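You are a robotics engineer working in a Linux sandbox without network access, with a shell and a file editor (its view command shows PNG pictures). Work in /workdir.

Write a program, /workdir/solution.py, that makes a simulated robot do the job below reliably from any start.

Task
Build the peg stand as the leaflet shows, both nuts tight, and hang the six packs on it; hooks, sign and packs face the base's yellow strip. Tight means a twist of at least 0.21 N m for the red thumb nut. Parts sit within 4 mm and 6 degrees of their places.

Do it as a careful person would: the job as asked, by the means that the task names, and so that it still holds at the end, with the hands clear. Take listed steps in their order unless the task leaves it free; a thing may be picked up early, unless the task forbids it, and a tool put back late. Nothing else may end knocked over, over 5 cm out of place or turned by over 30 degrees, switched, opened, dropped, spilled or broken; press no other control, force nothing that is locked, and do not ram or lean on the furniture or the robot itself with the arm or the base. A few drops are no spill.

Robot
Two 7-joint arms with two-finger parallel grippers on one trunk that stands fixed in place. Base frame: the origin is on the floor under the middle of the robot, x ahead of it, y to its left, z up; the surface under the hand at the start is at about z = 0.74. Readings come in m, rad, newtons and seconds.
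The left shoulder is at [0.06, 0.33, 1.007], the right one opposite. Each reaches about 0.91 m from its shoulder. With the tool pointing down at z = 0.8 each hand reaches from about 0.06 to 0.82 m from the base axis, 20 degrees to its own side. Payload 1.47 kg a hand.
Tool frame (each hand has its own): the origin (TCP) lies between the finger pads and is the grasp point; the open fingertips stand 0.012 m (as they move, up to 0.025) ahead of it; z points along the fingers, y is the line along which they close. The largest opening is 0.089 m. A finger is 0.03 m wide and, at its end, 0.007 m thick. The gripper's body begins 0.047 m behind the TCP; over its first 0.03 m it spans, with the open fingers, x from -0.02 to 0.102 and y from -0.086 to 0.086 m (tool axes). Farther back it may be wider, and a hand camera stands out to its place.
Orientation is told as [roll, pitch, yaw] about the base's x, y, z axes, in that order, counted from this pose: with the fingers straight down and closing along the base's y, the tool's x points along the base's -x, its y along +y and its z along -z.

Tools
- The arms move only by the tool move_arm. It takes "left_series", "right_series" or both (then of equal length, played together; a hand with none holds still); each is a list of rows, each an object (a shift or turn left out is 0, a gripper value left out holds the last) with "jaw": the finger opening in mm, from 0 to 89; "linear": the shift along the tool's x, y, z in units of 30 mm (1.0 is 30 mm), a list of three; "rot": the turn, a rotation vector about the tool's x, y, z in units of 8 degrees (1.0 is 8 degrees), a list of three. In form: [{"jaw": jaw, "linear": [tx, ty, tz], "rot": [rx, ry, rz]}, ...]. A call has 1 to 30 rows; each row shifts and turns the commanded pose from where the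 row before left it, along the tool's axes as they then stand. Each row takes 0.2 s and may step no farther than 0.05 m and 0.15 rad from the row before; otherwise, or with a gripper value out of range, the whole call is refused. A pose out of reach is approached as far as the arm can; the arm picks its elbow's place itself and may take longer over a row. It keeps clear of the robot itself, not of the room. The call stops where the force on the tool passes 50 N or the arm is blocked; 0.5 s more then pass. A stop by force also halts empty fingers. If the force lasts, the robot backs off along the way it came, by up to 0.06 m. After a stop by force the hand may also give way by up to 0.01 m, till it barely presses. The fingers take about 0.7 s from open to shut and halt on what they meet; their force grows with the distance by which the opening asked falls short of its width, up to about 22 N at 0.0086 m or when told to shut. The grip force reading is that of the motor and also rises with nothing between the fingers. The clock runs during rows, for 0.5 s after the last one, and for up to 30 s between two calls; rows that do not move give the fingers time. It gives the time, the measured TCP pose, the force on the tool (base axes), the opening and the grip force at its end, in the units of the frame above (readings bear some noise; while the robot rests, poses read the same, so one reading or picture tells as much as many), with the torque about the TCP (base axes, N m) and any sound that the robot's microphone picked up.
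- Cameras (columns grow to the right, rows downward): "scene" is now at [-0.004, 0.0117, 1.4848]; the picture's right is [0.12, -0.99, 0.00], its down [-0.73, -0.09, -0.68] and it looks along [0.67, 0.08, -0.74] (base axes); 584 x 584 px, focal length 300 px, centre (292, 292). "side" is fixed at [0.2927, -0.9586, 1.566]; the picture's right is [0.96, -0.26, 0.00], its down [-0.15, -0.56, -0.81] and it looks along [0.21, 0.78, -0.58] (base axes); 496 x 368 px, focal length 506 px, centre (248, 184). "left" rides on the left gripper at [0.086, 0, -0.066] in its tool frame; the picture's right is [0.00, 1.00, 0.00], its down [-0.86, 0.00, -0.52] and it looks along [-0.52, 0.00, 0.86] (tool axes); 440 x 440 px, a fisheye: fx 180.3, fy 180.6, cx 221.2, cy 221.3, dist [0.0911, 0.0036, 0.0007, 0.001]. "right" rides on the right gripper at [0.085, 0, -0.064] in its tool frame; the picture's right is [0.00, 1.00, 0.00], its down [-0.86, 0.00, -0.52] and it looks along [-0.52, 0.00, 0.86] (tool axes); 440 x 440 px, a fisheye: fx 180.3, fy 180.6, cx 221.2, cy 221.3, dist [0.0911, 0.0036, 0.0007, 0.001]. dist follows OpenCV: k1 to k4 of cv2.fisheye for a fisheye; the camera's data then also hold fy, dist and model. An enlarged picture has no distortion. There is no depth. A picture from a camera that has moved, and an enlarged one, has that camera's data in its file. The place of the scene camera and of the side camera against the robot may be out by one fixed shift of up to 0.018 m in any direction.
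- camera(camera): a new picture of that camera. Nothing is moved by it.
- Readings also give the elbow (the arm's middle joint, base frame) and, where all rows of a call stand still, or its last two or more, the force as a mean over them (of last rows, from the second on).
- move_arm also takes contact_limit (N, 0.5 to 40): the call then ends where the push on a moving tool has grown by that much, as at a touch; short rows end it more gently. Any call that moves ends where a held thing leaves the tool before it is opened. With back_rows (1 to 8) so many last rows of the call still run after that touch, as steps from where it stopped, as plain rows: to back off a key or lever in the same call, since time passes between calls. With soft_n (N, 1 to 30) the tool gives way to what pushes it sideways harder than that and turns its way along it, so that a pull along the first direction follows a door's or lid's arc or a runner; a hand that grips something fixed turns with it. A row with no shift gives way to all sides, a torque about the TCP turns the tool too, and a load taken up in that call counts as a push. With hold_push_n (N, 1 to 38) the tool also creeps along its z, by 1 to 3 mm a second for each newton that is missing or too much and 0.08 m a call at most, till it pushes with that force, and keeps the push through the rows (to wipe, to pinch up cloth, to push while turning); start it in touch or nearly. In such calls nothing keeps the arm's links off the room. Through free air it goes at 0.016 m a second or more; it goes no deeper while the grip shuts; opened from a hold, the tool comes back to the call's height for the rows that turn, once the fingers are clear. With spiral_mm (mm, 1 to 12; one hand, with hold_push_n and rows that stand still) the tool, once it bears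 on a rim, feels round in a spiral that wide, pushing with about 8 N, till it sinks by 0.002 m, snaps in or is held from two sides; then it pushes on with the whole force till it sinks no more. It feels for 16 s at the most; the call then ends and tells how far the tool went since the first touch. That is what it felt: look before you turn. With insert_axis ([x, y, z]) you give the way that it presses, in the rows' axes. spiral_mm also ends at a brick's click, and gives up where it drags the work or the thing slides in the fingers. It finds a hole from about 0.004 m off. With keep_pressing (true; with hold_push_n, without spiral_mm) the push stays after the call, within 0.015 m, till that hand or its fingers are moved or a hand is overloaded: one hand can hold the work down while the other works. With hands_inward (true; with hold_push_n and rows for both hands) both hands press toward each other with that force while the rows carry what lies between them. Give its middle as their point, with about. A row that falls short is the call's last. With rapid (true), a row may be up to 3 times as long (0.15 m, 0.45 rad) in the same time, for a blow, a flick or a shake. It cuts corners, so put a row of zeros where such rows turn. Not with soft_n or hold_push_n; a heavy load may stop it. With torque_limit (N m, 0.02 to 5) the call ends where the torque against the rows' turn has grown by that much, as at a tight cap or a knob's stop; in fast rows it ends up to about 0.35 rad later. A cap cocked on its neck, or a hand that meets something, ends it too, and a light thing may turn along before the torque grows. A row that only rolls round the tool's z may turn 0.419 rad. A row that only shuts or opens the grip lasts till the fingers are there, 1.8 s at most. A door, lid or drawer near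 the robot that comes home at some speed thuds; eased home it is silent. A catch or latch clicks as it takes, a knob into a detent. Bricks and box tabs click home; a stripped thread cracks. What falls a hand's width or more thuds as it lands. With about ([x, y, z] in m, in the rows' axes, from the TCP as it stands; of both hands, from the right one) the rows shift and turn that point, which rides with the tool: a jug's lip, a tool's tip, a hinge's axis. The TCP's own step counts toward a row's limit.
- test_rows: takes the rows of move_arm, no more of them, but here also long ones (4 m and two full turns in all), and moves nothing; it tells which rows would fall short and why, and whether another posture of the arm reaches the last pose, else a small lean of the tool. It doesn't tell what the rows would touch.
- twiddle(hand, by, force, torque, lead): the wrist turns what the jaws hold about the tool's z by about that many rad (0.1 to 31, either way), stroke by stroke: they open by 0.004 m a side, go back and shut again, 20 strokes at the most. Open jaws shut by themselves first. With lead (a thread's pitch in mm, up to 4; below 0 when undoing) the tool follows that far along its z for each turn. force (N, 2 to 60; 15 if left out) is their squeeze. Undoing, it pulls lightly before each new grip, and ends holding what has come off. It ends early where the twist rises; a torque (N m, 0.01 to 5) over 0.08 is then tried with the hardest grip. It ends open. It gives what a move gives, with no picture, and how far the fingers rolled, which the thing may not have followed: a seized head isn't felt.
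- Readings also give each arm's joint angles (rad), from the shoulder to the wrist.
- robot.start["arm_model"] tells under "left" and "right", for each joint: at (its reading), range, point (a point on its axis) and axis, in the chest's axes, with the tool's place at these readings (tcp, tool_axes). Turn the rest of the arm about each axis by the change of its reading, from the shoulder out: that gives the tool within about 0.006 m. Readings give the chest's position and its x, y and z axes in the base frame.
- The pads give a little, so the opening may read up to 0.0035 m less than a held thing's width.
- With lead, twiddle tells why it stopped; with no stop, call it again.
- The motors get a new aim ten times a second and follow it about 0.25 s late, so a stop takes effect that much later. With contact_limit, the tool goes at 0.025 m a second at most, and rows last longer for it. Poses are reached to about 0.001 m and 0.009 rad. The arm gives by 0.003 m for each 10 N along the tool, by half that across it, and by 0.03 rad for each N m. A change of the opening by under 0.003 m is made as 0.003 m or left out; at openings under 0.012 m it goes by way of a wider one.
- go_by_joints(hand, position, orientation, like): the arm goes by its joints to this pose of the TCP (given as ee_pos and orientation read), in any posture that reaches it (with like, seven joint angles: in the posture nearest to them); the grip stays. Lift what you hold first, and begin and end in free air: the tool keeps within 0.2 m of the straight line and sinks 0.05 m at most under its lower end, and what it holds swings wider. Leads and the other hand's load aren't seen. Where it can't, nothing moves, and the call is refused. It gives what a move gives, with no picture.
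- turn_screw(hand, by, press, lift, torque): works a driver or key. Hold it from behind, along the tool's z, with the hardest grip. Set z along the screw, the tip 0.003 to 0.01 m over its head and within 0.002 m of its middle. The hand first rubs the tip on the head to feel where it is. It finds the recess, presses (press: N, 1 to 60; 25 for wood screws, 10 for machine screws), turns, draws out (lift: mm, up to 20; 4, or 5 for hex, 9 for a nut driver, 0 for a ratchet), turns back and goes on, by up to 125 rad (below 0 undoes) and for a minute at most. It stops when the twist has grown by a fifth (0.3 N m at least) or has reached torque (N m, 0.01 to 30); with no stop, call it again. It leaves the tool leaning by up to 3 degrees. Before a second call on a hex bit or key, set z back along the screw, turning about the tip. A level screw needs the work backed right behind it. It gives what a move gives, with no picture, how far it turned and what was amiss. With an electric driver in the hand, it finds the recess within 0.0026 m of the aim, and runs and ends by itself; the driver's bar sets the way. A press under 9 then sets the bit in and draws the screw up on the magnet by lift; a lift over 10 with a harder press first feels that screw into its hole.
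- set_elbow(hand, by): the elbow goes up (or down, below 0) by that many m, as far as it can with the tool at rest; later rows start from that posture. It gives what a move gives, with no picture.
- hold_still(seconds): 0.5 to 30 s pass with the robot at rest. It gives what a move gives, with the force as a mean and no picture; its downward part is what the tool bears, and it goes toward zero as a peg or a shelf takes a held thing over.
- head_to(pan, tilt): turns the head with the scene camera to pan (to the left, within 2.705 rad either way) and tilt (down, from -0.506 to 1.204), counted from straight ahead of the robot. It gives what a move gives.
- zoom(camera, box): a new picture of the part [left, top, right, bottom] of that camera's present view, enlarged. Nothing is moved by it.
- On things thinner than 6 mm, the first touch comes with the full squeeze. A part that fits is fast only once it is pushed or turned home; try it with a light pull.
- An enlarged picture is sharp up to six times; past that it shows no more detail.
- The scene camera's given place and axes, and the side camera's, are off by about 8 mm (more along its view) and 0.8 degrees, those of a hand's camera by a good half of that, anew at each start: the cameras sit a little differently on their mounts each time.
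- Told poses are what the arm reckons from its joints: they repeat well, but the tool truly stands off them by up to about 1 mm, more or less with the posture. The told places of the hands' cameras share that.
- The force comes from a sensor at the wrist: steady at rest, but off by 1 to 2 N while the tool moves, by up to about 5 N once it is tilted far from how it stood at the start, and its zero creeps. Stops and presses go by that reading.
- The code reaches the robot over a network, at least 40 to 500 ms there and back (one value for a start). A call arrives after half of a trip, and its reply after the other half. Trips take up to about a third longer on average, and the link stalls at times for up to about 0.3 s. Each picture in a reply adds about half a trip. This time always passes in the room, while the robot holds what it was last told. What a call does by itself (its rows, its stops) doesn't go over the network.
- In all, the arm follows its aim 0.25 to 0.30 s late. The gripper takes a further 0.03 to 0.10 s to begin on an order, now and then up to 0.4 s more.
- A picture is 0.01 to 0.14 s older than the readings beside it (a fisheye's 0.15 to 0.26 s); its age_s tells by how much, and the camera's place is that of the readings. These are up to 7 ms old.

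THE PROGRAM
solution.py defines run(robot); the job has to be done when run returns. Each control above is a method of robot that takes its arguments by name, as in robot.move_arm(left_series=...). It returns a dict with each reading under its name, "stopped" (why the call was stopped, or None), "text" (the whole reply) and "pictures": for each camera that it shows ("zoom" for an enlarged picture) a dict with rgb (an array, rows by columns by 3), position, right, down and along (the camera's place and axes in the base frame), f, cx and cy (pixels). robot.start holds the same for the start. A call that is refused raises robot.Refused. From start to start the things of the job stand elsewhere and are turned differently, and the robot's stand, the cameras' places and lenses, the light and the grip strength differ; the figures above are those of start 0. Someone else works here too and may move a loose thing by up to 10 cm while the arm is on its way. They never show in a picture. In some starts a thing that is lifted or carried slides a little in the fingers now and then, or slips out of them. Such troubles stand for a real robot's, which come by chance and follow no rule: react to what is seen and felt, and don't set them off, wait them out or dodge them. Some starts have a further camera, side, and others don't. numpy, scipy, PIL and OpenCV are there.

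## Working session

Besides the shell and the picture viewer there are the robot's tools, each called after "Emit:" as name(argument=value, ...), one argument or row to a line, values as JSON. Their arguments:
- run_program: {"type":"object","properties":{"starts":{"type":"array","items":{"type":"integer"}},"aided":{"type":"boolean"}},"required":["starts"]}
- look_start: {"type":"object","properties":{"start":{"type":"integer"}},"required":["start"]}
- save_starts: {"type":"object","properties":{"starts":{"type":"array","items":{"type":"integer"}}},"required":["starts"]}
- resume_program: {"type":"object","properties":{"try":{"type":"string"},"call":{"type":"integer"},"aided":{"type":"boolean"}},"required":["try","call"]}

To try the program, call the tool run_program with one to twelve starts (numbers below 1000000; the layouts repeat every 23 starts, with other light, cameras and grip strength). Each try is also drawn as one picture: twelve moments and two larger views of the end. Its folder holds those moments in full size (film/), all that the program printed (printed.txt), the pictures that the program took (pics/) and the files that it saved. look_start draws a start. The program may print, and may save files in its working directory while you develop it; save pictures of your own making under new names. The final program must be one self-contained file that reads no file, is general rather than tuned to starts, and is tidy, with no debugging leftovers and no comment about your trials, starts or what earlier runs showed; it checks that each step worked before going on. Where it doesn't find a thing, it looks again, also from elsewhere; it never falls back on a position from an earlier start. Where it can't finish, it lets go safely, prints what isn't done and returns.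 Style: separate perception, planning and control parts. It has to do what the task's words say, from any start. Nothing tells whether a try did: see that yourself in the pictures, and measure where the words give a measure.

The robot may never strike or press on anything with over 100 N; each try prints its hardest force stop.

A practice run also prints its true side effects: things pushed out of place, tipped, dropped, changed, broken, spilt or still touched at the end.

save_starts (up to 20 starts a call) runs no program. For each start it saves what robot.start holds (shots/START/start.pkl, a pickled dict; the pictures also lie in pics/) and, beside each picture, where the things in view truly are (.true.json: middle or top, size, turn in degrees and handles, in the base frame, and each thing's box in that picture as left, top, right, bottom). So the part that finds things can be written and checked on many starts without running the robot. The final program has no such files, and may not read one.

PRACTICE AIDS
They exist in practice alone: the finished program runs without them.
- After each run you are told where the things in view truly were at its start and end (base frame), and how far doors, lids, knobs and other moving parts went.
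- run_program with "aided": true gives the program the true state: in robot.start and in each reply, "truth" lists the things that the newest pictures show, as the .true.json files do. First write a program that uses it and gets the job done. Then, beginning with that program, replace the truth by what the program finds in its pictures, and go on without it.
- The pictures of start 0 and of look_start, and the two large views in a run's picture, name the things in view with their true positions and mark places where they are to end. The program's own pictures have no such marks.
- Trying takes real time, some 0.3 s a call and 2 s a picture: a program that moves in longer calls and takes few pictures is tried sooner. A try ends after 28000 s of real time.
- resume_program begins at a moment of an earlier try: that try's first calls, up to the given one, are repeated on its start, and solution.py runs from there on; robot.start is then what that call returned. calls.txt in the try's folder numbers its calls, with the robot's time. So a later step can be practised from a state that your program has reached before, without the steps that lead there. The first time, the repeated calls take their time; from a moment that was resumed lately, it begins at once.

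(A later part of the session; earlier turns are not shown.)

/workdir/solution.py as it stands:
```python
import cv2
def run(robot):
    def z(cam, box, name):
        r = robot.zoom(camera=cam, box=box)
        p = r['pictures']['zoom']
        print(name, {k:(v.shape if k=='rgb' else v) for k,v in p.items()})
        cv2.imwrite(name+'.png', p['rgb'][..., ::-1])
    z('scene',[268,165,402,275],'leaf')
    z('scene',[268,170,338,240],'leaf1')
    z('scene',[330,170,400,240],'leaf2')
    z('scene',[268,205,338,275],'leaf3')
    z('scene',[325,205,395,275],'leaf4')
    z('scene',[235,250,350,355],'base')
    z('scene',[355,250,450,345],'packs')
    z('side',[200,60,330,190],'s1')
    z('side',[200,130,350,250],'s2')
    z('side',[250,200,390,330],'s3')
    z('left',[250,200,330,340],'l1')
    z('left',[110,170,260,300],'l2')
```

Emit:
run_program(
  starts=[0],
)

```text
start 0: the program ran to its end; ended at 2 s after 12 calls; force stops 0; side effects: none; picture: runs/003_start0/film.png
truly, at the start (base frame, m): peg stand base middle [0.657, 0.067, 0.762], turned -90.0 degrees; white post middle [0.789, 0.428, 0.842], turned -92.0 degrees; white post middle [0.785, 0.338, 0.842], turned -92.0 degrees; cross bar middle [0.499, 0.082, 0.748], turned -96.0 degrees; header sign middle [0.786, 0.082, 0.766], turned -87.0 degrees; peg hook middle [0.679, 0.447, 0.775], turned -92.0 degrees; green hand wipes pack middle [0.578, -0.246, 0.798], turned -64.0 degrees; green hand wipes pack middle [0.733, -0.274, 0.798], turned -69.0 degrees; peg hook middle [0.677, 0.387, 0.775], turned -92.0 degrees; pink face wipes pack middle [0.615, -0.328, 0.798], turned -64.0 degrees; pink face wipes pack middle [0.637, -0.219, 0.798], turned -69.0 degrees; peg hook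 middle [0.675, 0.327, 0.775], turned -92.0 degrees; blue lens wipes pack middle [0.696, -0.192, 0.798], turned -64.0 degrees; blue lens wipes pack middle [0.674, -0.301, 0.798], turned -69.0 degrees; red thumb nut middle [0.594, 0.279, 0.748], turned -105.0 degrees; red thumb nut middle [0.48, 0.487, 0.748], turned 41.0 degrees
truly, at the end (base frame, m): peg stand base middle [0.657, 0.067, 0.762], turned -90.0 degrees; white post middle [0.789, 0.428, 0.842], turned -92.0 degrees; white post middle [0.785, 0.338, 0.842], turned -92.0 degrees; cross bar middle [0.499, 0.082, 0.748], turned -96.0 degrees; header sign middle [0.786, 0.082, 0.766], turned -87.0 degrees; peg hook middle [0.679, 0.447, 0.775], turned -92.0 degrees; green hand wipes pack middle [0.578, -0.246, 0.798], turned -64.0 degrees; green hand wipes pack middle [0.733, -0.274, 0.798], turned -69.0 degrees; peg hook middle [0.677, 0.387, 0.775], turned -92.0 degrees; pink face wipes pack middle [0.615, -0.328, 0.798], turned -64.0 degrees; pink face wipes pack middle [0.637, -0.219, 0.798], turned -69.0 degrees; peg hook middle [0.675, 0.327, 0.775], turned -92.0 degrees; blue lens wipes pack middle [0.696, -0.192, 0.798], turned -64.0 degrees; blue lens wipes pack middle [0.674, -0.301, 0.798], turned -69.0 degrees; red thumb nut middle [0.594, 0.279, 0.748], turned -105.0 degrees; red thumb nut middle [0.48, 0.487, 0.748], turned 41.0 degrees
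72, -0.6776]), 'along': array([ 0.6729,  0.0803, -0.7354]), 'f': 2506.8, 'cx': -317.0, 'cy': 1017.8, 'age_s': 0.027, 'rgb': (584, 584, 3)}
leaf3 {'position': array([-0.004 ,  0.0117,  1.4848]), 'right': array([ 0.1185, -0.9929,  0.    ]), 'down': array([-0.7302, -0.0872, -0.6776]), 'along': array([ 0.6729,  0.0803, -0.7354]), 'f': 2506.8, 'cx': 200.2, 'cy': 725.8, 'age_s': 0.041, 'rgb': (584, 584, 3)}
leaf4 {'position': array([-0.004 ,  0.0117,  1.4848]), 'right': array([ 0.1185, -0.9929,  0.    ]), 'down': array([-0.7302, -0.0872, -0.6776]), 'along': array([ 0.6729,  0.0803, -0.7354]), 'f': 2506.8, 'cx': -275.3, 'cy': 725.8, 'age_s': 0.032, 'rgb': (584, 584, 3)}
base {'position': array([-0.004 ,  0.0117,  1.4848]), 'right': array([ 0.1185, -0.9929,  0.    ]), 'down': array([-0.7302, -0.0872, -0.6776]), 'along': array([ 0.6729,  0.0803, -0.7354]), 'f': 1525.9, 'cx': 289.5, 'cy': 238.7, 'age_s': 0.035, 'rgb': (584, 584, 3)}
packs {'position': array([-0.004 ,  0.0117,  1.4848]), 'right': array([ 0.1185, -0.9929,  0.    ]), 'down': array([-0.7302, -0.0872, -0.6776]), 'along': array([ 0.6729,  0.0803, -0.7354]), 'f': 1847.1, 'cx': -387.3, 'cy': 258.2, 'age_s': 0.049, 'rgb': (584, 584, 3)}
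s1 {'position': array([ 0.2927, -0.9586,  1.566 ]), 'right': array([ 0.9649, -0.2625,  0.    ]), 'down': array([-0.153 , -0.5623, -0.8127]), 'along': array([ 0.2133,  0.7842, -0.5827]), 'f': 1431.1, 'cx': 199.9, 'cy': 351.0, 'age_s': 0.08, 'rgb': (368, 496, 3)}
s2 {'position': array([ 0.2927, -0.9586,  1.566 ]), 'right': array([ 0.9649, -0.2625,  0.    ]), 'down': array([-0.153 , -0.5623, -0.8127]), 'along': array([ 0.2133,  0.7842, -0.5827]), 'f': 1550.3, 'cx': 165.2, 'cy': 165.6, 'age_s': 0.051, 'rgb': (368, 496, 3)}
s3 {'position': array([ 0.2927, -0.9586,  1.566 ]), 'right': array([ 0.9649, -0.2625,  0.    ]), 'down': array([-0.153 , -0.5623, -0.8127]), 'along': array([ 0.2133,  0.7842, -0.5827]), 'f': 1431.1, 'cx': 44.2, 'cy': -45.3, 'age_s': 0.097, 'rgb': (368, 496, 3)}
l1 {'position': array([0.342 , 0.1734, 1.1335]), 'right': array([9.e-04, 1.e+00, 4.e-04]), 'down': array([ 0.8557, -0.001 ,  0.5176]), 'along': array([ 0.5176, -0.    , -0.8557]), 'f': 465.0, 'cx': 7.9, 'cy': 60.2, 'age_s': 0.251, 'rgb': (440, 440, 3)}
l2 {'position': array([0.342 , 0.1734, 1.1335]), 'right': array([9.e-04, 1.e+00, 4.e-04]), 'down': array([ 0.8557, -0.001 ,  0.5175]), 'along': array([ 0.5175, -0.    , -0.8557]), 'f': 465.6, 'cx': 333.7, 'cy': 176.5, 'age_s': 0.244, 'rgb': (440, 440, 3)}
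```

```bash
cd /workdir; ls -R runs | head -80; cat runs/003_start0/calls.txt; cat > mont.py <<'E'
import sys,cv2,numpy as np
def mont(out,files,cols=2,size=None):
    ims=[cv2.imread(f) if isinstance(f,str) else f for f in files]
    if size: ims=[cv2.resize(i,(size,int(i.shape[0]*size/i.shape[1])),interpolation=cv2.INTER_AREA if size<i.shape[1] else cv2.INTER_CUBIC) for i in ims]
    h=max(i.shape[0] for i in ims);w=max(i.shape[1] for i in ims)
    rows=(len(ims)+cols-1)//cols
    M=np.zeros((rows*h,cols*w,3),np.uint8)
    for k,i in enumerate(ims): M[k//cols*h:k//cols*h+i.shape[0],k%cols*w:k%cols*w+i.shape[1]]=i
    cv2.imwrite(out,M)
if __name__=='__main__':
    mont(sys.argv[1],sys.argv[4:],int(sys.argv[2]),int(sys.argv[3]))
E
cd runs/003_start0; python3 ../../mont.py /tmp/a.png 2 0 leaf1.png leaf2.png leaf3.png leaf4.png;  python3 ../../mont.py /tmp/b.png 3 0 base.png packs.png l1.png s1.png s2.png s3.png
```

```text
runs:
003_start0

runs/003_start0:
base.png
calls.txt
film
film.png
l1.png
l2.png
leaf.png
leaf1.png
leaf2.png
leaf3.png
leaf4.png
packs.png
pics
printed.txt
s1.png
s2.png
s3.png
solution.py

runs/003_start0/film:
00_0s.png
01_0s.png
02_0s.png
03_0s.png
04_0s.png
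05_0s.png
06_2s.png
07_2s.png
08_2s.png
09_2s.png
10_2s.png
11_2s.png

runs/003_start0/pics:
000_left.json
000_left.png
000_right.json
000_right.png
000_scene.json
000_scene.png
000_side.json
000_side.png
001_zoom.json
001_zoom.png
002_zoom.json
002_zoom.png
003_zoom.json
003_zoom.png
004_zoom.json
004_zoom.png
005_zoom.json
005_zoom.png
006_zoom.json
006_zoom.png
007_zoom.json
007_zoom.png
008_zoom.json
008_zoom.png
009_zoom.json
009_zoom.png
010_zoom.json
010_zoom.png
011_zoom.json
011_zoom.png
012_zoom.json
012_zoom.png
1 0.1 s zoom
2 0.3 s zoom
3 0.5 s zoom
4 0.7 s zoom
5 0.8 s zoom
6 1.0 s zoom
7 1.2 s zoom
8 1.4 s zoom
9 1.5 s zoom
10 1.7 s zoom
11 1.9 s zoom
12 2.0 s zoom
```

View /tmp/a.png

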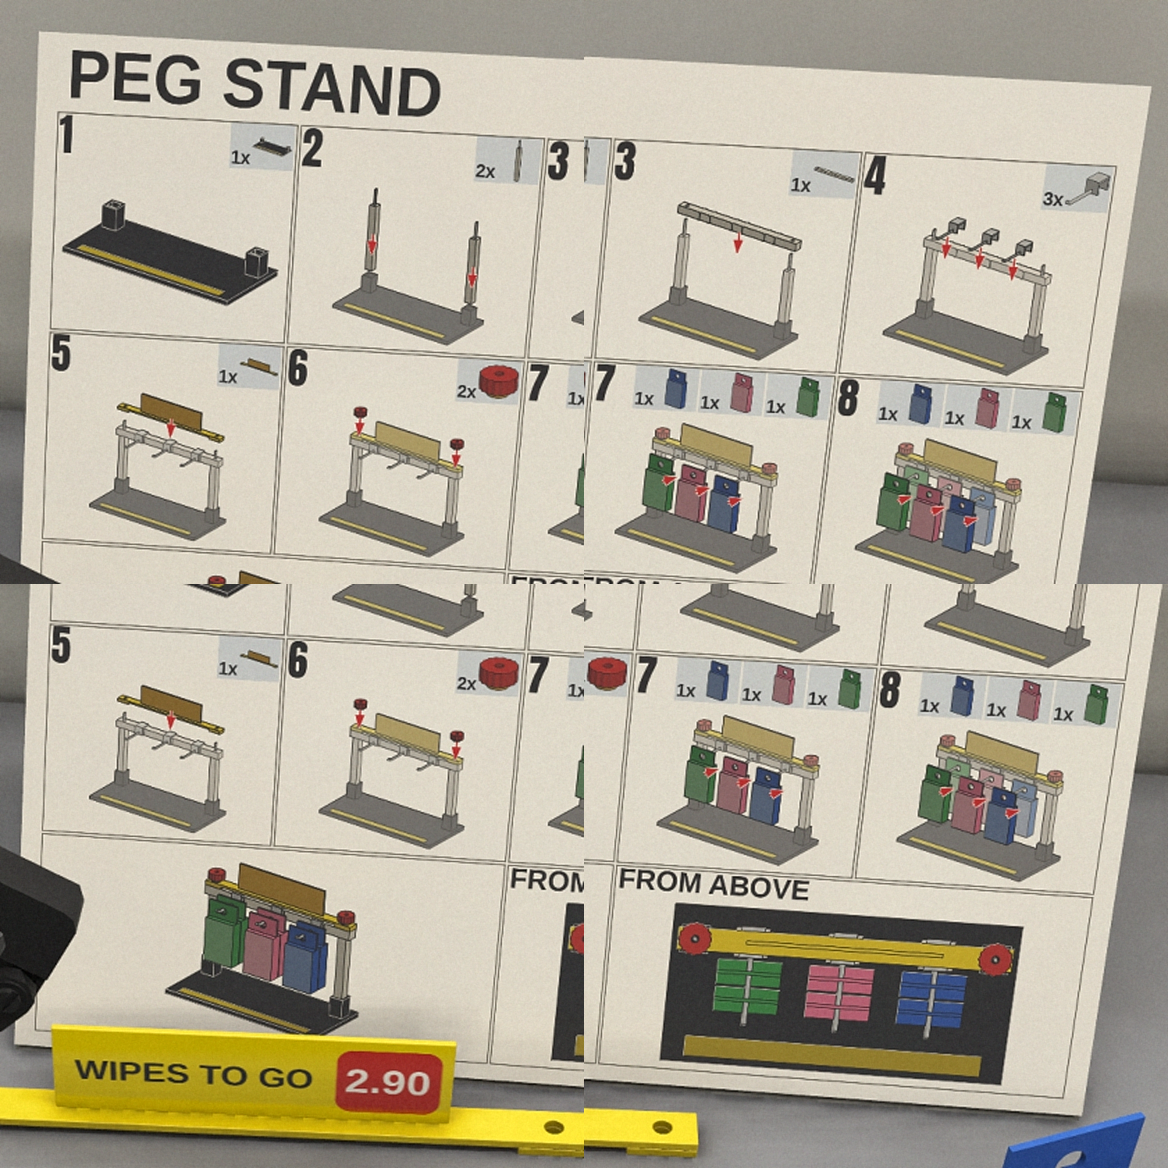

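View /tmp/b.png

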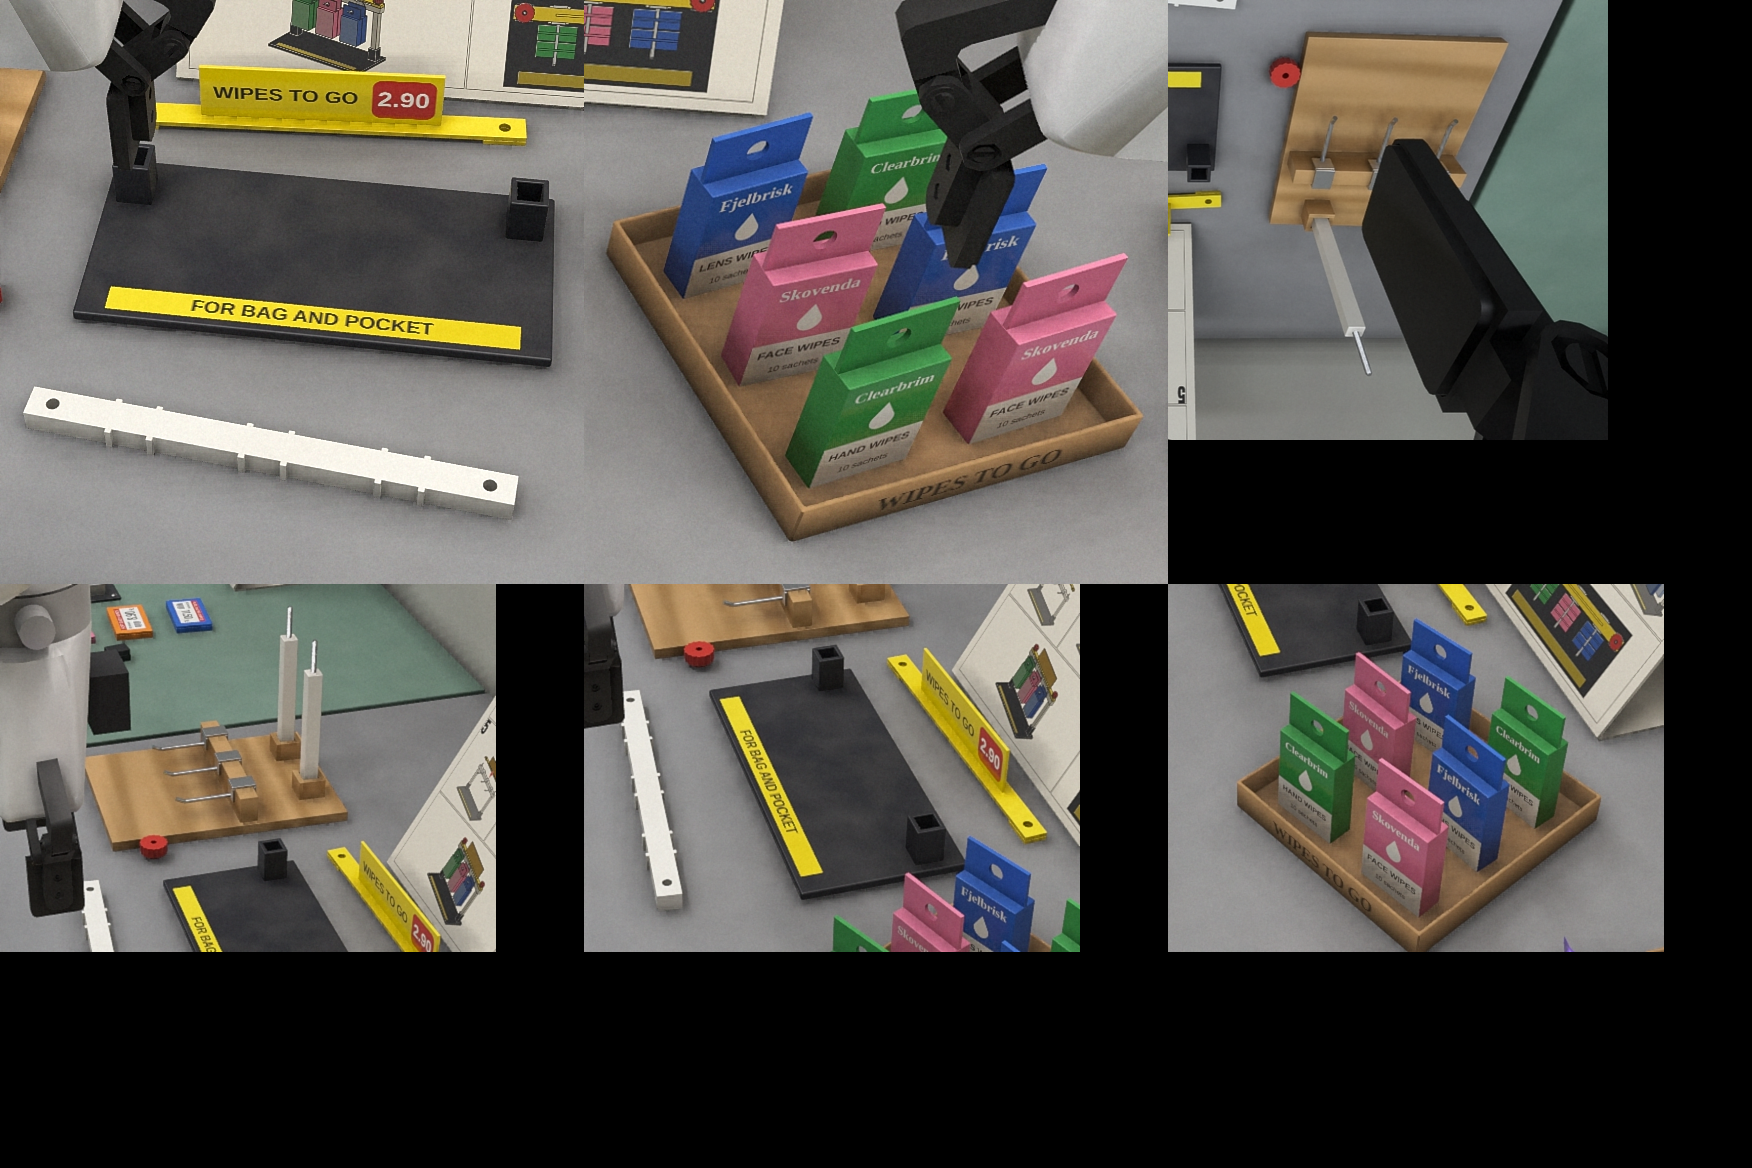

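```bash
cd /workdir; python3 - <<'E'
import cv2,numpy as np,json
from mont import mont
for part,rng in enumerate([range(0,12),range(12,24)]):
    ims=[]
    for s in rng:
        im=cv2.imread(f'shots/{s}/pics/000_side.png')
        cv2.putText(im,str(s),(5,30),0,1,(0,0,255),2)
        ims.append(im)
    mont(f'/tmp/side{part}.png',ims,4)
    ims=[]
    for s in rng:
        im=cv2.imread(f'shots/{s}/pics/000_scene.png')[130:430,80:520].copy()
        cv2.putText(im,str(s),(5,30),0,1,(0,0,255),2)
        ims.append(im)
    mont(f'/tmp/scene{part}.png',ims,3,620)
E
```

```text
(no output)
```

View /tmp/scene0.png

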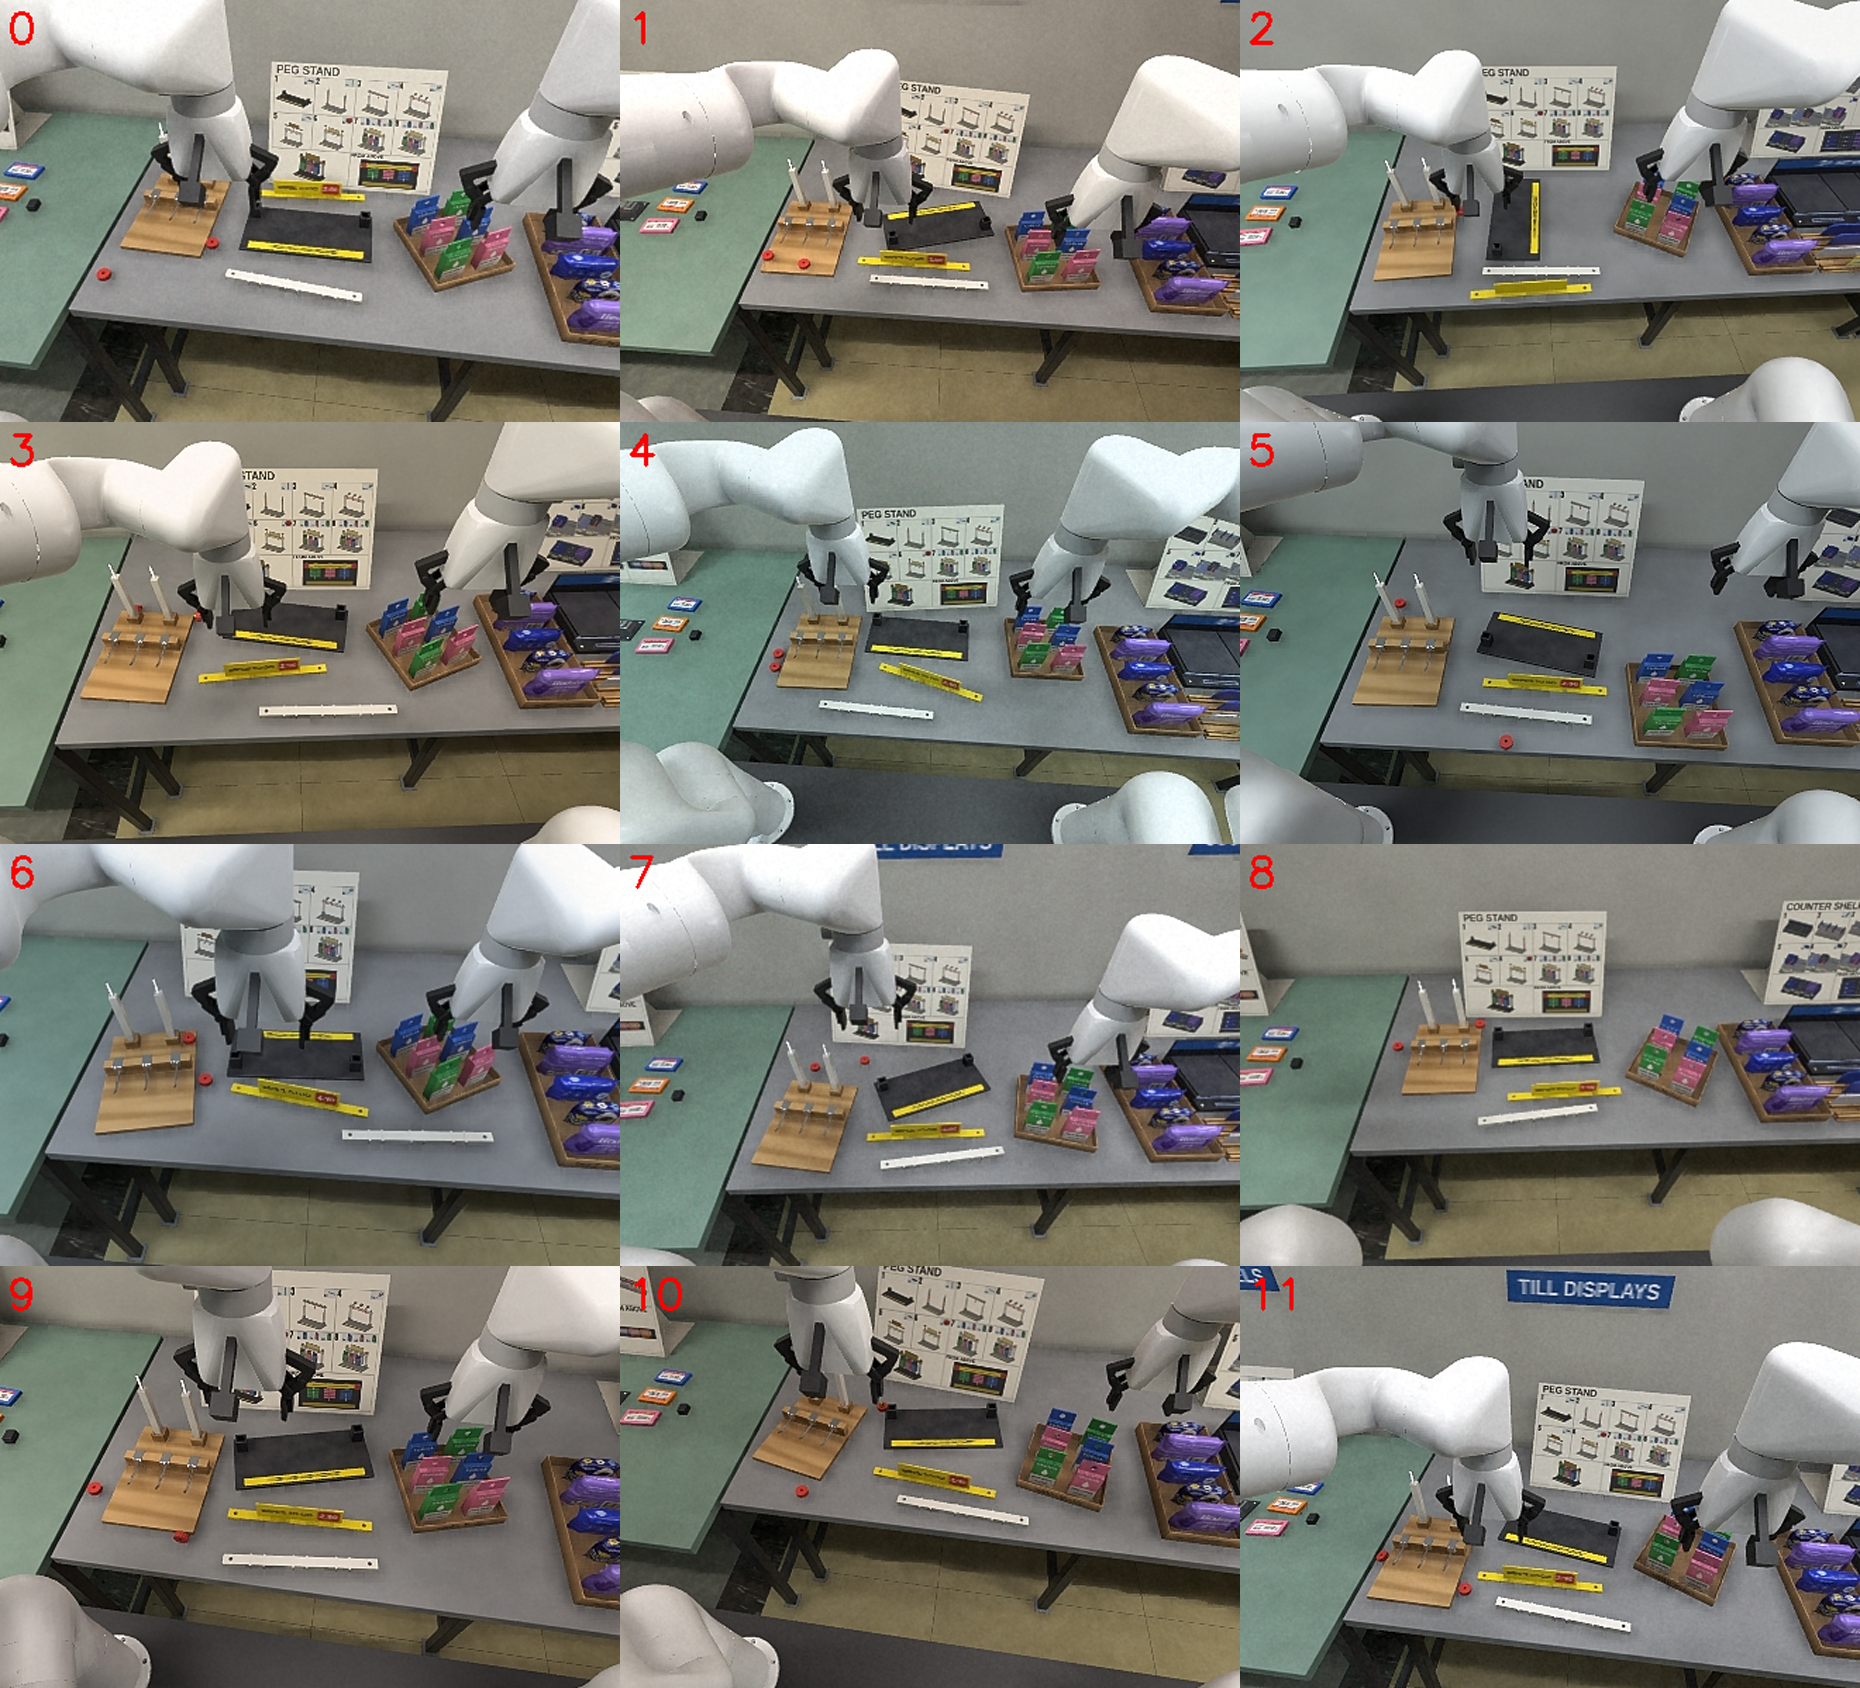

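View /tmp/scene1.png

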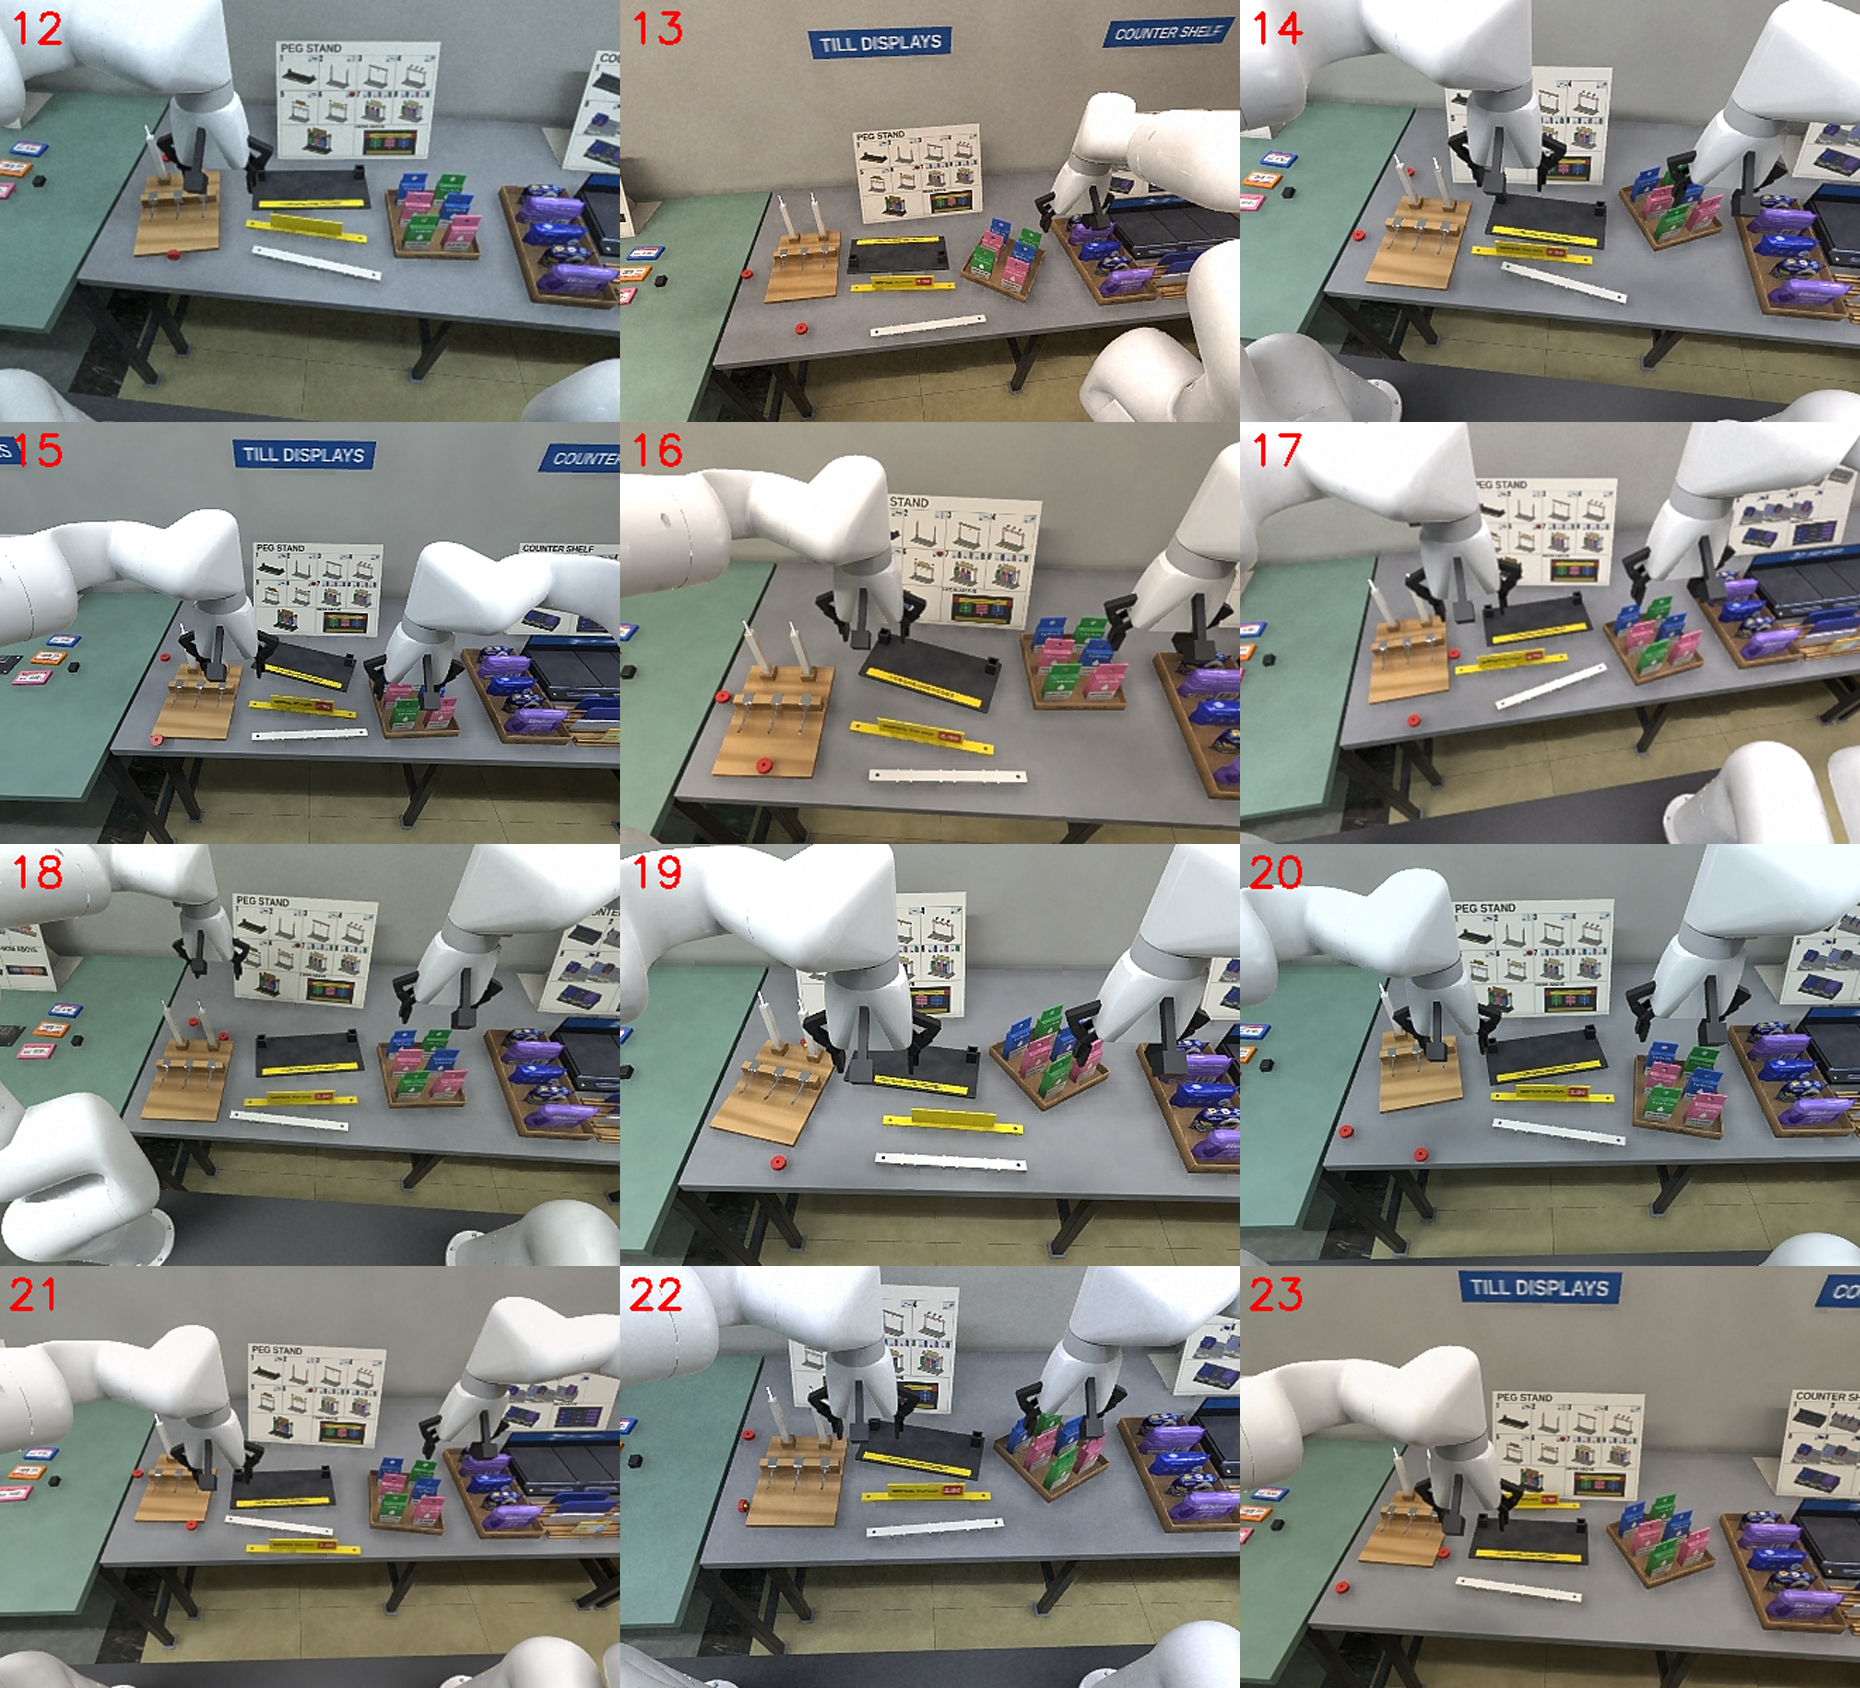

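```bash
cd /workdir; python3 - <<'E'
import json,glob,pickle,numpy as np
for s in list(range(23)):
    T={}
    for f in glob.glob(f'/workdir/shots/{s}/pics/*.true.json'):
        for t in json.load(open(f))['things']:
            T[(t['name'],tuple(t['centre']))]=t
    print(s,[(t['centre'],t['tilt'],t['foot_top_z']) for t in T.values() if 'nut' in t['name'] and (t['tilt'] or t['centre'][2]>0.7485)], [ (t['name'],t['tilt']) for t in T.values() if 'nut' not in t['name'] and t['tilt']>1], set(k for t in T.values() for k in t)-{'name','centre','size','yaw','tilt','foot_top_z','box'})
for s in [0,1,2,3,8,13,23]:
    d=pickle.load(open(f'/workdir/shots/{s}/start.pkl','rb'))
    for c,p in d['pictures'].items():
        if c in('left','right'):
            tcp=np.array(d[c+'_ee_pos']);print(s,c,np.round(p['position']-tcp,4),p['along'],p['right'],p['f'],p['fy'],p['cx'],p['cy'],p['dist'],d[c+'_orientation'])
        else: print(s,c,p['f'],p['position'],p['rgb'].shape)
E
```

```text
0 [] [] set()
1 [([0.505, 0.345, 0.76], 0, [0.752, 0.768]), ([0.525, 0.446, 0.76], 0, [0.752, 0.768])] [] set()
2 [([0.631, 0.194, 0.75], 25, [0.735, 0.765])] [] set()
3 [([0.714, 0.393, 0.751], 38, [0.733, 0.768]), ([0.678, 0.228, 0.754], 90, [0.736, 0.771])] [] set()
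4 [] [] set()
5 [] [] set()
6 [([0.641, 0.314, 0.76], 0, [0.752, 0.768])] [] set()
7 [] [] set()
8 [([0.793, 0.157, 0.76], 0, [0.752, 0.768])] [] set()
9 [([0.318, 0.289, 0.754], 90, [0.734, 0.773])] [] set()
10 [([0.752, 0.223, 0.748], 180, [0.74, 0.756])] [] set()
11 [([0.562, 0.459, 0.75], 24, [0.736, 0.765])] [] set()
12 [([0.471, 0.331, 0.754], 90, [0.736, 0.771])] [] set()
13 [] [] set()
14 [] [] set()
15 [([0.468, 0.365, 0.75], 26, [0.735, 0.766])] [] set()
16 [([0.302, 0.319, 0.76], 0, [0.752, 0.768])] [] set()
17 [] [] set()
18 [] [] set()
19 [([0.712, 0.304, 0.753], 59, [0.732, 0.774])] [] set()
20 [] [] set()
21 [] [] set()
22 [([0.474, 0.363, 0.754], 90, [0.736, 0.771])] [] set()
0 scene 300.5 [-0.004   0.0117  1.4848] (584, 584, 3)
0 right [-0.0855 -0.0005  0.0641] [ 5.175e-01  7.000e-04 -8.557e-01] [0.e+00 1.e+00 9.e-04] 180.3 180.6 221.2 221.3 [0.0911 0.0036 0.0007 0.001 ] [0.0, 0.0, 0.002]
0 left [-0.0868 -0.0002  0.0664] [ 5.175e-01  2.000e-04 -8.557e-01] [5.e-04 1.e+00 4.e-04] 180.3 180.6 221.2 221.3 [0.0911 0.0036 0.0007 0.001 ] [0.0, 0.0, 0.0]
0 side 505.5 [ 0.2927 -0.9586  1.566 ] (368, 496, 3)
1 scene 247.7 [-0.0042  0.0056  1.4837] (584, 584, 3)
1 right [-0.0861 -0.0005  0.0662] [ 0.5166 -0.0026 -0.8562] [ 0.0014  1.     -0.0021] 180.3 180.6 221.2 221.3 [0.0911 0.0036 0.0007 0.001 ] [-0.002, 0.0, 0.0]
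1 left [-0.0865 -0.0009  0.0663] [ 5.159e-01  5.000e-04 -8.567e-01] [2.e-04 1.e+00 8.e-04] 180.3 180.6 221.2 221.3 [0.0911 0.0036 0.0007 0.001 ] [0.002, 0.0, 0.002]
1 side 346.4 [0.8186 0.5451 1.5801] (368, 496, 3)
2 scene 235.8 [-0.0092 -0.0039  1.4773] (584, 584, 3)
2 right [-0.087   0.0003  0.066 ] [ 5.167e-01 -7.000e-04 -8.562e-01] [ 8.e-04  1.e+00 -3.e-04] 180.3 180.6 221.2 221.3 [0.0911 0.0036 0.0007 0.001 ] [0.0, 0.0, 0.0]
2 left [-0.0867  0.0006  0.0662] [ 5.163e-01  4.000e-04 -8.563e-01] [1.e-04 1.e+00 5.e-04] 180.3 180.6 221.2 221.3 [0.0911 0.0036 0.0007 0.001 ] [0.0, 0.0, 0.002]
2 side 397.4 [ 0.6599 -0.7004  1.474 ] (368, 496, 3)
3 scene 270.8 [-0.0087 -0.0025  1.4779] (584, 584, 3)
3 right [-0.0871 -0.0004  0.066 ] [ 0.5176  0.0022 -0.8557] [-0.0021  1.      0.0013] 180.3 180.6 221.2 221.3 [0.0911 0.0036 0.0007 0.001 ] [0.0, -0.002, 0.002]
3 left [-0.087   0.0006  0.0665] [ 5.171e-01  7.000e-04 -8.560e-01] [-1.1e-03  1.0e+00  1.0e-04] 180.3 180.6 221.2 221.3 [0.0911 0.0036 0.0007 0.001 ] [0.0, -0.002, 0.0]
3 side 347.9 [0.8449 0.6767 1.412 ] (368, 496, 3)
8 scene 255.5 [-0.0058 -0.0018  1.4816] (584, 584, 3)
8 right [-0.086   0.0002  0.0663] [ 5.164e-01  1.000e-04 -8.563e-01] [1.e-04 1.e+00 2.e-04] 180.3 180.6 221.2 221.3 [0.0911 0.0036 0.0007 0.001 ] [0.0, 0.0, 0.0]
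8 left [-0.0857  0.      0.0661] [ 0.5155 -0.0015 -0.8569] [ 1.7e-03  1.0e+00 -8.0e-04] 180.3 180.6 221.2 221.3 [0.0911 0.0036 0.0007 0.001 ] [0.0, 0.002, -0.002]
8 side 505.5 [0.223  1.0094 1.835 ] (368, 496, 3)
13 scene 234.3 [ 1.1000e-03 -1.2100e-02  1.4927e+00] (584, 584, 3)
13 right [-0.0859  0.0003  0.0661] [ 0.5173 -0.0029 -0.8558] [ 8.0e-04  1.0e+00 -2.9e-03] 180.3 180.6 221.2 221.3 [0.0911 0.0036 0.0007 0.001 ] [-0.002, 0.0, 0.0]
13 left [-0.0859 -0.0009  0.0661] [ 5.173e-01  2.000e-04 -8.558e-01] [9.e-04 1.e+00 8.e-04] 180.3 180.6 221.2 221.3 [0.0911 0.0036 0.0007 0.001 ] [0.0, 0.0, 0.0]
13 side 505.5 [0.8096 1.1298 1.568 ] (368, 496, 3)
23 scene 268.1 [0.0029 0.007  1.495 ] (584, 584, 3)
23 right [-0.0867 -0.0007  0.0663] [ 0.5171 -0.0013 -0.856 ] [ 1.0e-04  1.0e+00 -1.4e-03] 180.3 180.6 221.2 221.3 [0.0911 0.0036 0.0007 0.001 ] [0.0, 0.0, 0.0]
23 left [-0.0873  0.      0.0663] [ 0.5171 -0.0014 -0.8559] [ 5.0e-04  1.0e+00 -1.2e-03] 180.3 180.6 221.2 221.3 [0.0911 0.0036 0.0007 0.001 ] [0.0, 0.0, 0.0]
23 side 505.5 [ 0.4771 -0.8443  1.5768] (368, 496, 3)
```

```bash
mkdir -p /workdir/dev; cd /workdir; cat > dev/xlib.py <<'E'
import math, pickle, json
import numpy as np, cv2
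from scipy.spatial.transform import Rotation as Rot
np.set_printoptions(precision=4, suppress=True, linewidth=200)
R0 = np.diag([-1., 1., -1.])
def rpy(r, p, y): return Rot.from_euler('xyz', [r, p, y]).as_matrix() @ R0
def ori(yaw=0., tilt=0., roll=0.):
    return rpy(math.radians(roll), -math.radians(tilt), math.radians(yaw))
class X:
    def __init__(s, robot):
        s.r = robot; s.last = robot.start; s.log = []; s.n = 0
    def pose(s, h):
        return np.array(s.last[h + '_ee_pos']), rpy(*s.last[h + '_orientation'])
    def rows(s, p0, Ra, p1, Rb, step=0.045, ang=0.14, jaw=None):
        rv = Rot.from_matrix(Ra.T @ Rb).as_rotvec()
        n = max(1, math.ceil(np.linalg.norm(p1 - p0) / step), math.ceil(np.linalg.norm(rv) / ang))
        out = []
        for i in range(n):
            Ri = Ra @ Rot.from_rotvec(rv * i / n).as_matrix()
            row = {'linear': (Ri.T @ (p1 - p0) / n / 0.03).tolist(), 'rot': (rv / n / math.radians(8)).tolist()}
            if jaw is not None: row['jaw'] = jaw
            out.append(row)
        return out
    def move(s, h, p=None, R=None, step=0.045, ang=0.14, jaw=None, still=0, quiet=False, **kw):
        p0, Ra = s.pose(h)
        p = p0 if p is None else np.array(p, float); R = Ra if R is None else R
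        rows = s.rows(p0, Ra, p, R, step, ang, jaw) + [{}] * still
        for i in range(0, len(rows), 30):
            s.last = s.r.move_arm(**{h + '_series': rows[i:i + 30]}, **kw)
            if s.last['stopped']: break
        q, Q = s.pose(h)
        if not quiet: print('move', h, p, 'err mm', (q - p) * 1000, 'deg', np.degrees(Rot.from_matrix(Q @ R.T).as_rotvec()).round(2), s.last['stopped'], 'F', s.last[h + '_wrist_force'], 'w', s.last[h + '_grip_width'], 'q', s.last[h + '_joint angles'])
        return s.last
    def rel(s, h, d, **kw):
        return s.move(h, s.pose(h)[0] + np.array(d), **kw)
    def jaw(s, h, mm):
        s.last = s.r.move_arm(**{h + '_series': [{'jaw': mm}]})
        print('jaw', h, mm, s.last[h + '_grip_width'], s.last[h + '_finger_force'], 'F', s.last[h + '_wrist_force'], s.last['stopped'])
    def joints(s, h, p, R, like=None):
        e = Rot.from_matrix(R @ R0).as_euler('xyz')
        kw = {} if like is None else {'like': list(map(float, like))}
        s.last = s.r.go_by_joints(hand=h, position=list(map(float, p)), orientation=e.tolist(), **kw)
        q, Q = s.pose(h)
        print('joints', h, p, 'err mm', (q - p) * 1000, 'deg', np.degrees(Rot.from_matrix(Q @ R.T).as_rotvec()).round(2), s.last['stopped'], 'q', s.last[h + '_joint angles'])
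    def keep(s, name, r, key):
        p = dict(r['pictures'][key]); p['name'] = name
        p['state'] = {k: v for k, v in s.last.items() if k not in ('pictures', 'text', 'arm_model', 'truth')}
        p['truth'] = r.get('truth')
        cv2.imwrite(name + '.png', p['rgb'][..., ::-1])
        pickle.dump(p, open(name + '.pkl', 'wb'))
        return p
    def cam(s, c, name): return s.keep(name, s.r.camera(camera=c), c)
    def zoom(s, c, box, name): return s.keep(name, s.r.zoom(camera=c, box=[float(b) for b in box]), 'zoom')
E
cat > dev/e1.py <<'E'
import time
def run(robot):
    x = X(robot)
    print(robot.start.get('truth'))
    t=time.time()
    r = x.move('left', [0.45, 0.25, 1.05], ori(0))
    print(r.keys(), r['pictures'].keys(), r['text'], time.time()-t)
    r = robot.camera(camera='left'); print(r.keys(), r['text'], time.time()-t)
    for k in range(3):
        x.last = robot.move_arm(left_series=[{}]); print(x.pose('left')[0], x.last['left_orientation'])
    for k in range(5):
        x.last = robot.move_arm(left_series=[{'linear':[0,0,0.01]}]); print(x.pose('left')[0], x.last['left_orientation'])
    r = robot.test_rows(left_series=[{'linear':[-15,0,0]}]); print(r)
    r = robot.test_rows(left_series=[{'rot':[0,0,10]}]); print(r['text'])
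    r = robot.test_rows(left_series=[{'rot':[0,0,-10]}]); print(r['text'])
    x.zoom('left',[100,100,340,340],'za')
    x.zoom('left',[0,0,440,440],'zb')
    x.zoom('left',[180,200,260,280],'zc')
    x.jaw('left',0)
    x.cam('left','shut')
    x.zoom('left',[180,200,260,280],'zd')
    x.jaw('left',30)
    x.zoom('left',[140,180,300,340],'ze')
    r=robot.head_to(pan=0.0,tilt=0.9); print(r['text'], r['pictures'].keys())
    x.joints('left', np.array([0.45,0.35,1.05]), ori(90))
    print(x.last['text'])
    x.move('left', R=ori(180))
    x.move('left', R=ori(270))
    x.move('left', R=ori(340))
    x.move('left', R=ori(370))
    x.move('left', R=ori(400))
    x.move('right',[0.5,-0.3,1.05], R=ori(0))
    x.move('right',[0.5,-0.3,1.05], R=ori(20))
    x.move('right',[0.5,-0.3,1.05], R=ori(40))
    x.move('right',[0.5,-0.3,1.05], R=ori(40,30))
    x.move('right',[0.5,-0.3,1.05], R=ori(0,30))
    x.move('right',[0.5,-0.3,1.05], R=ori(-40,30))
    print(time.time()-t)
E
cat dev/xlib.py dev/e1.py > solution.py
```

```text
(no output)
```

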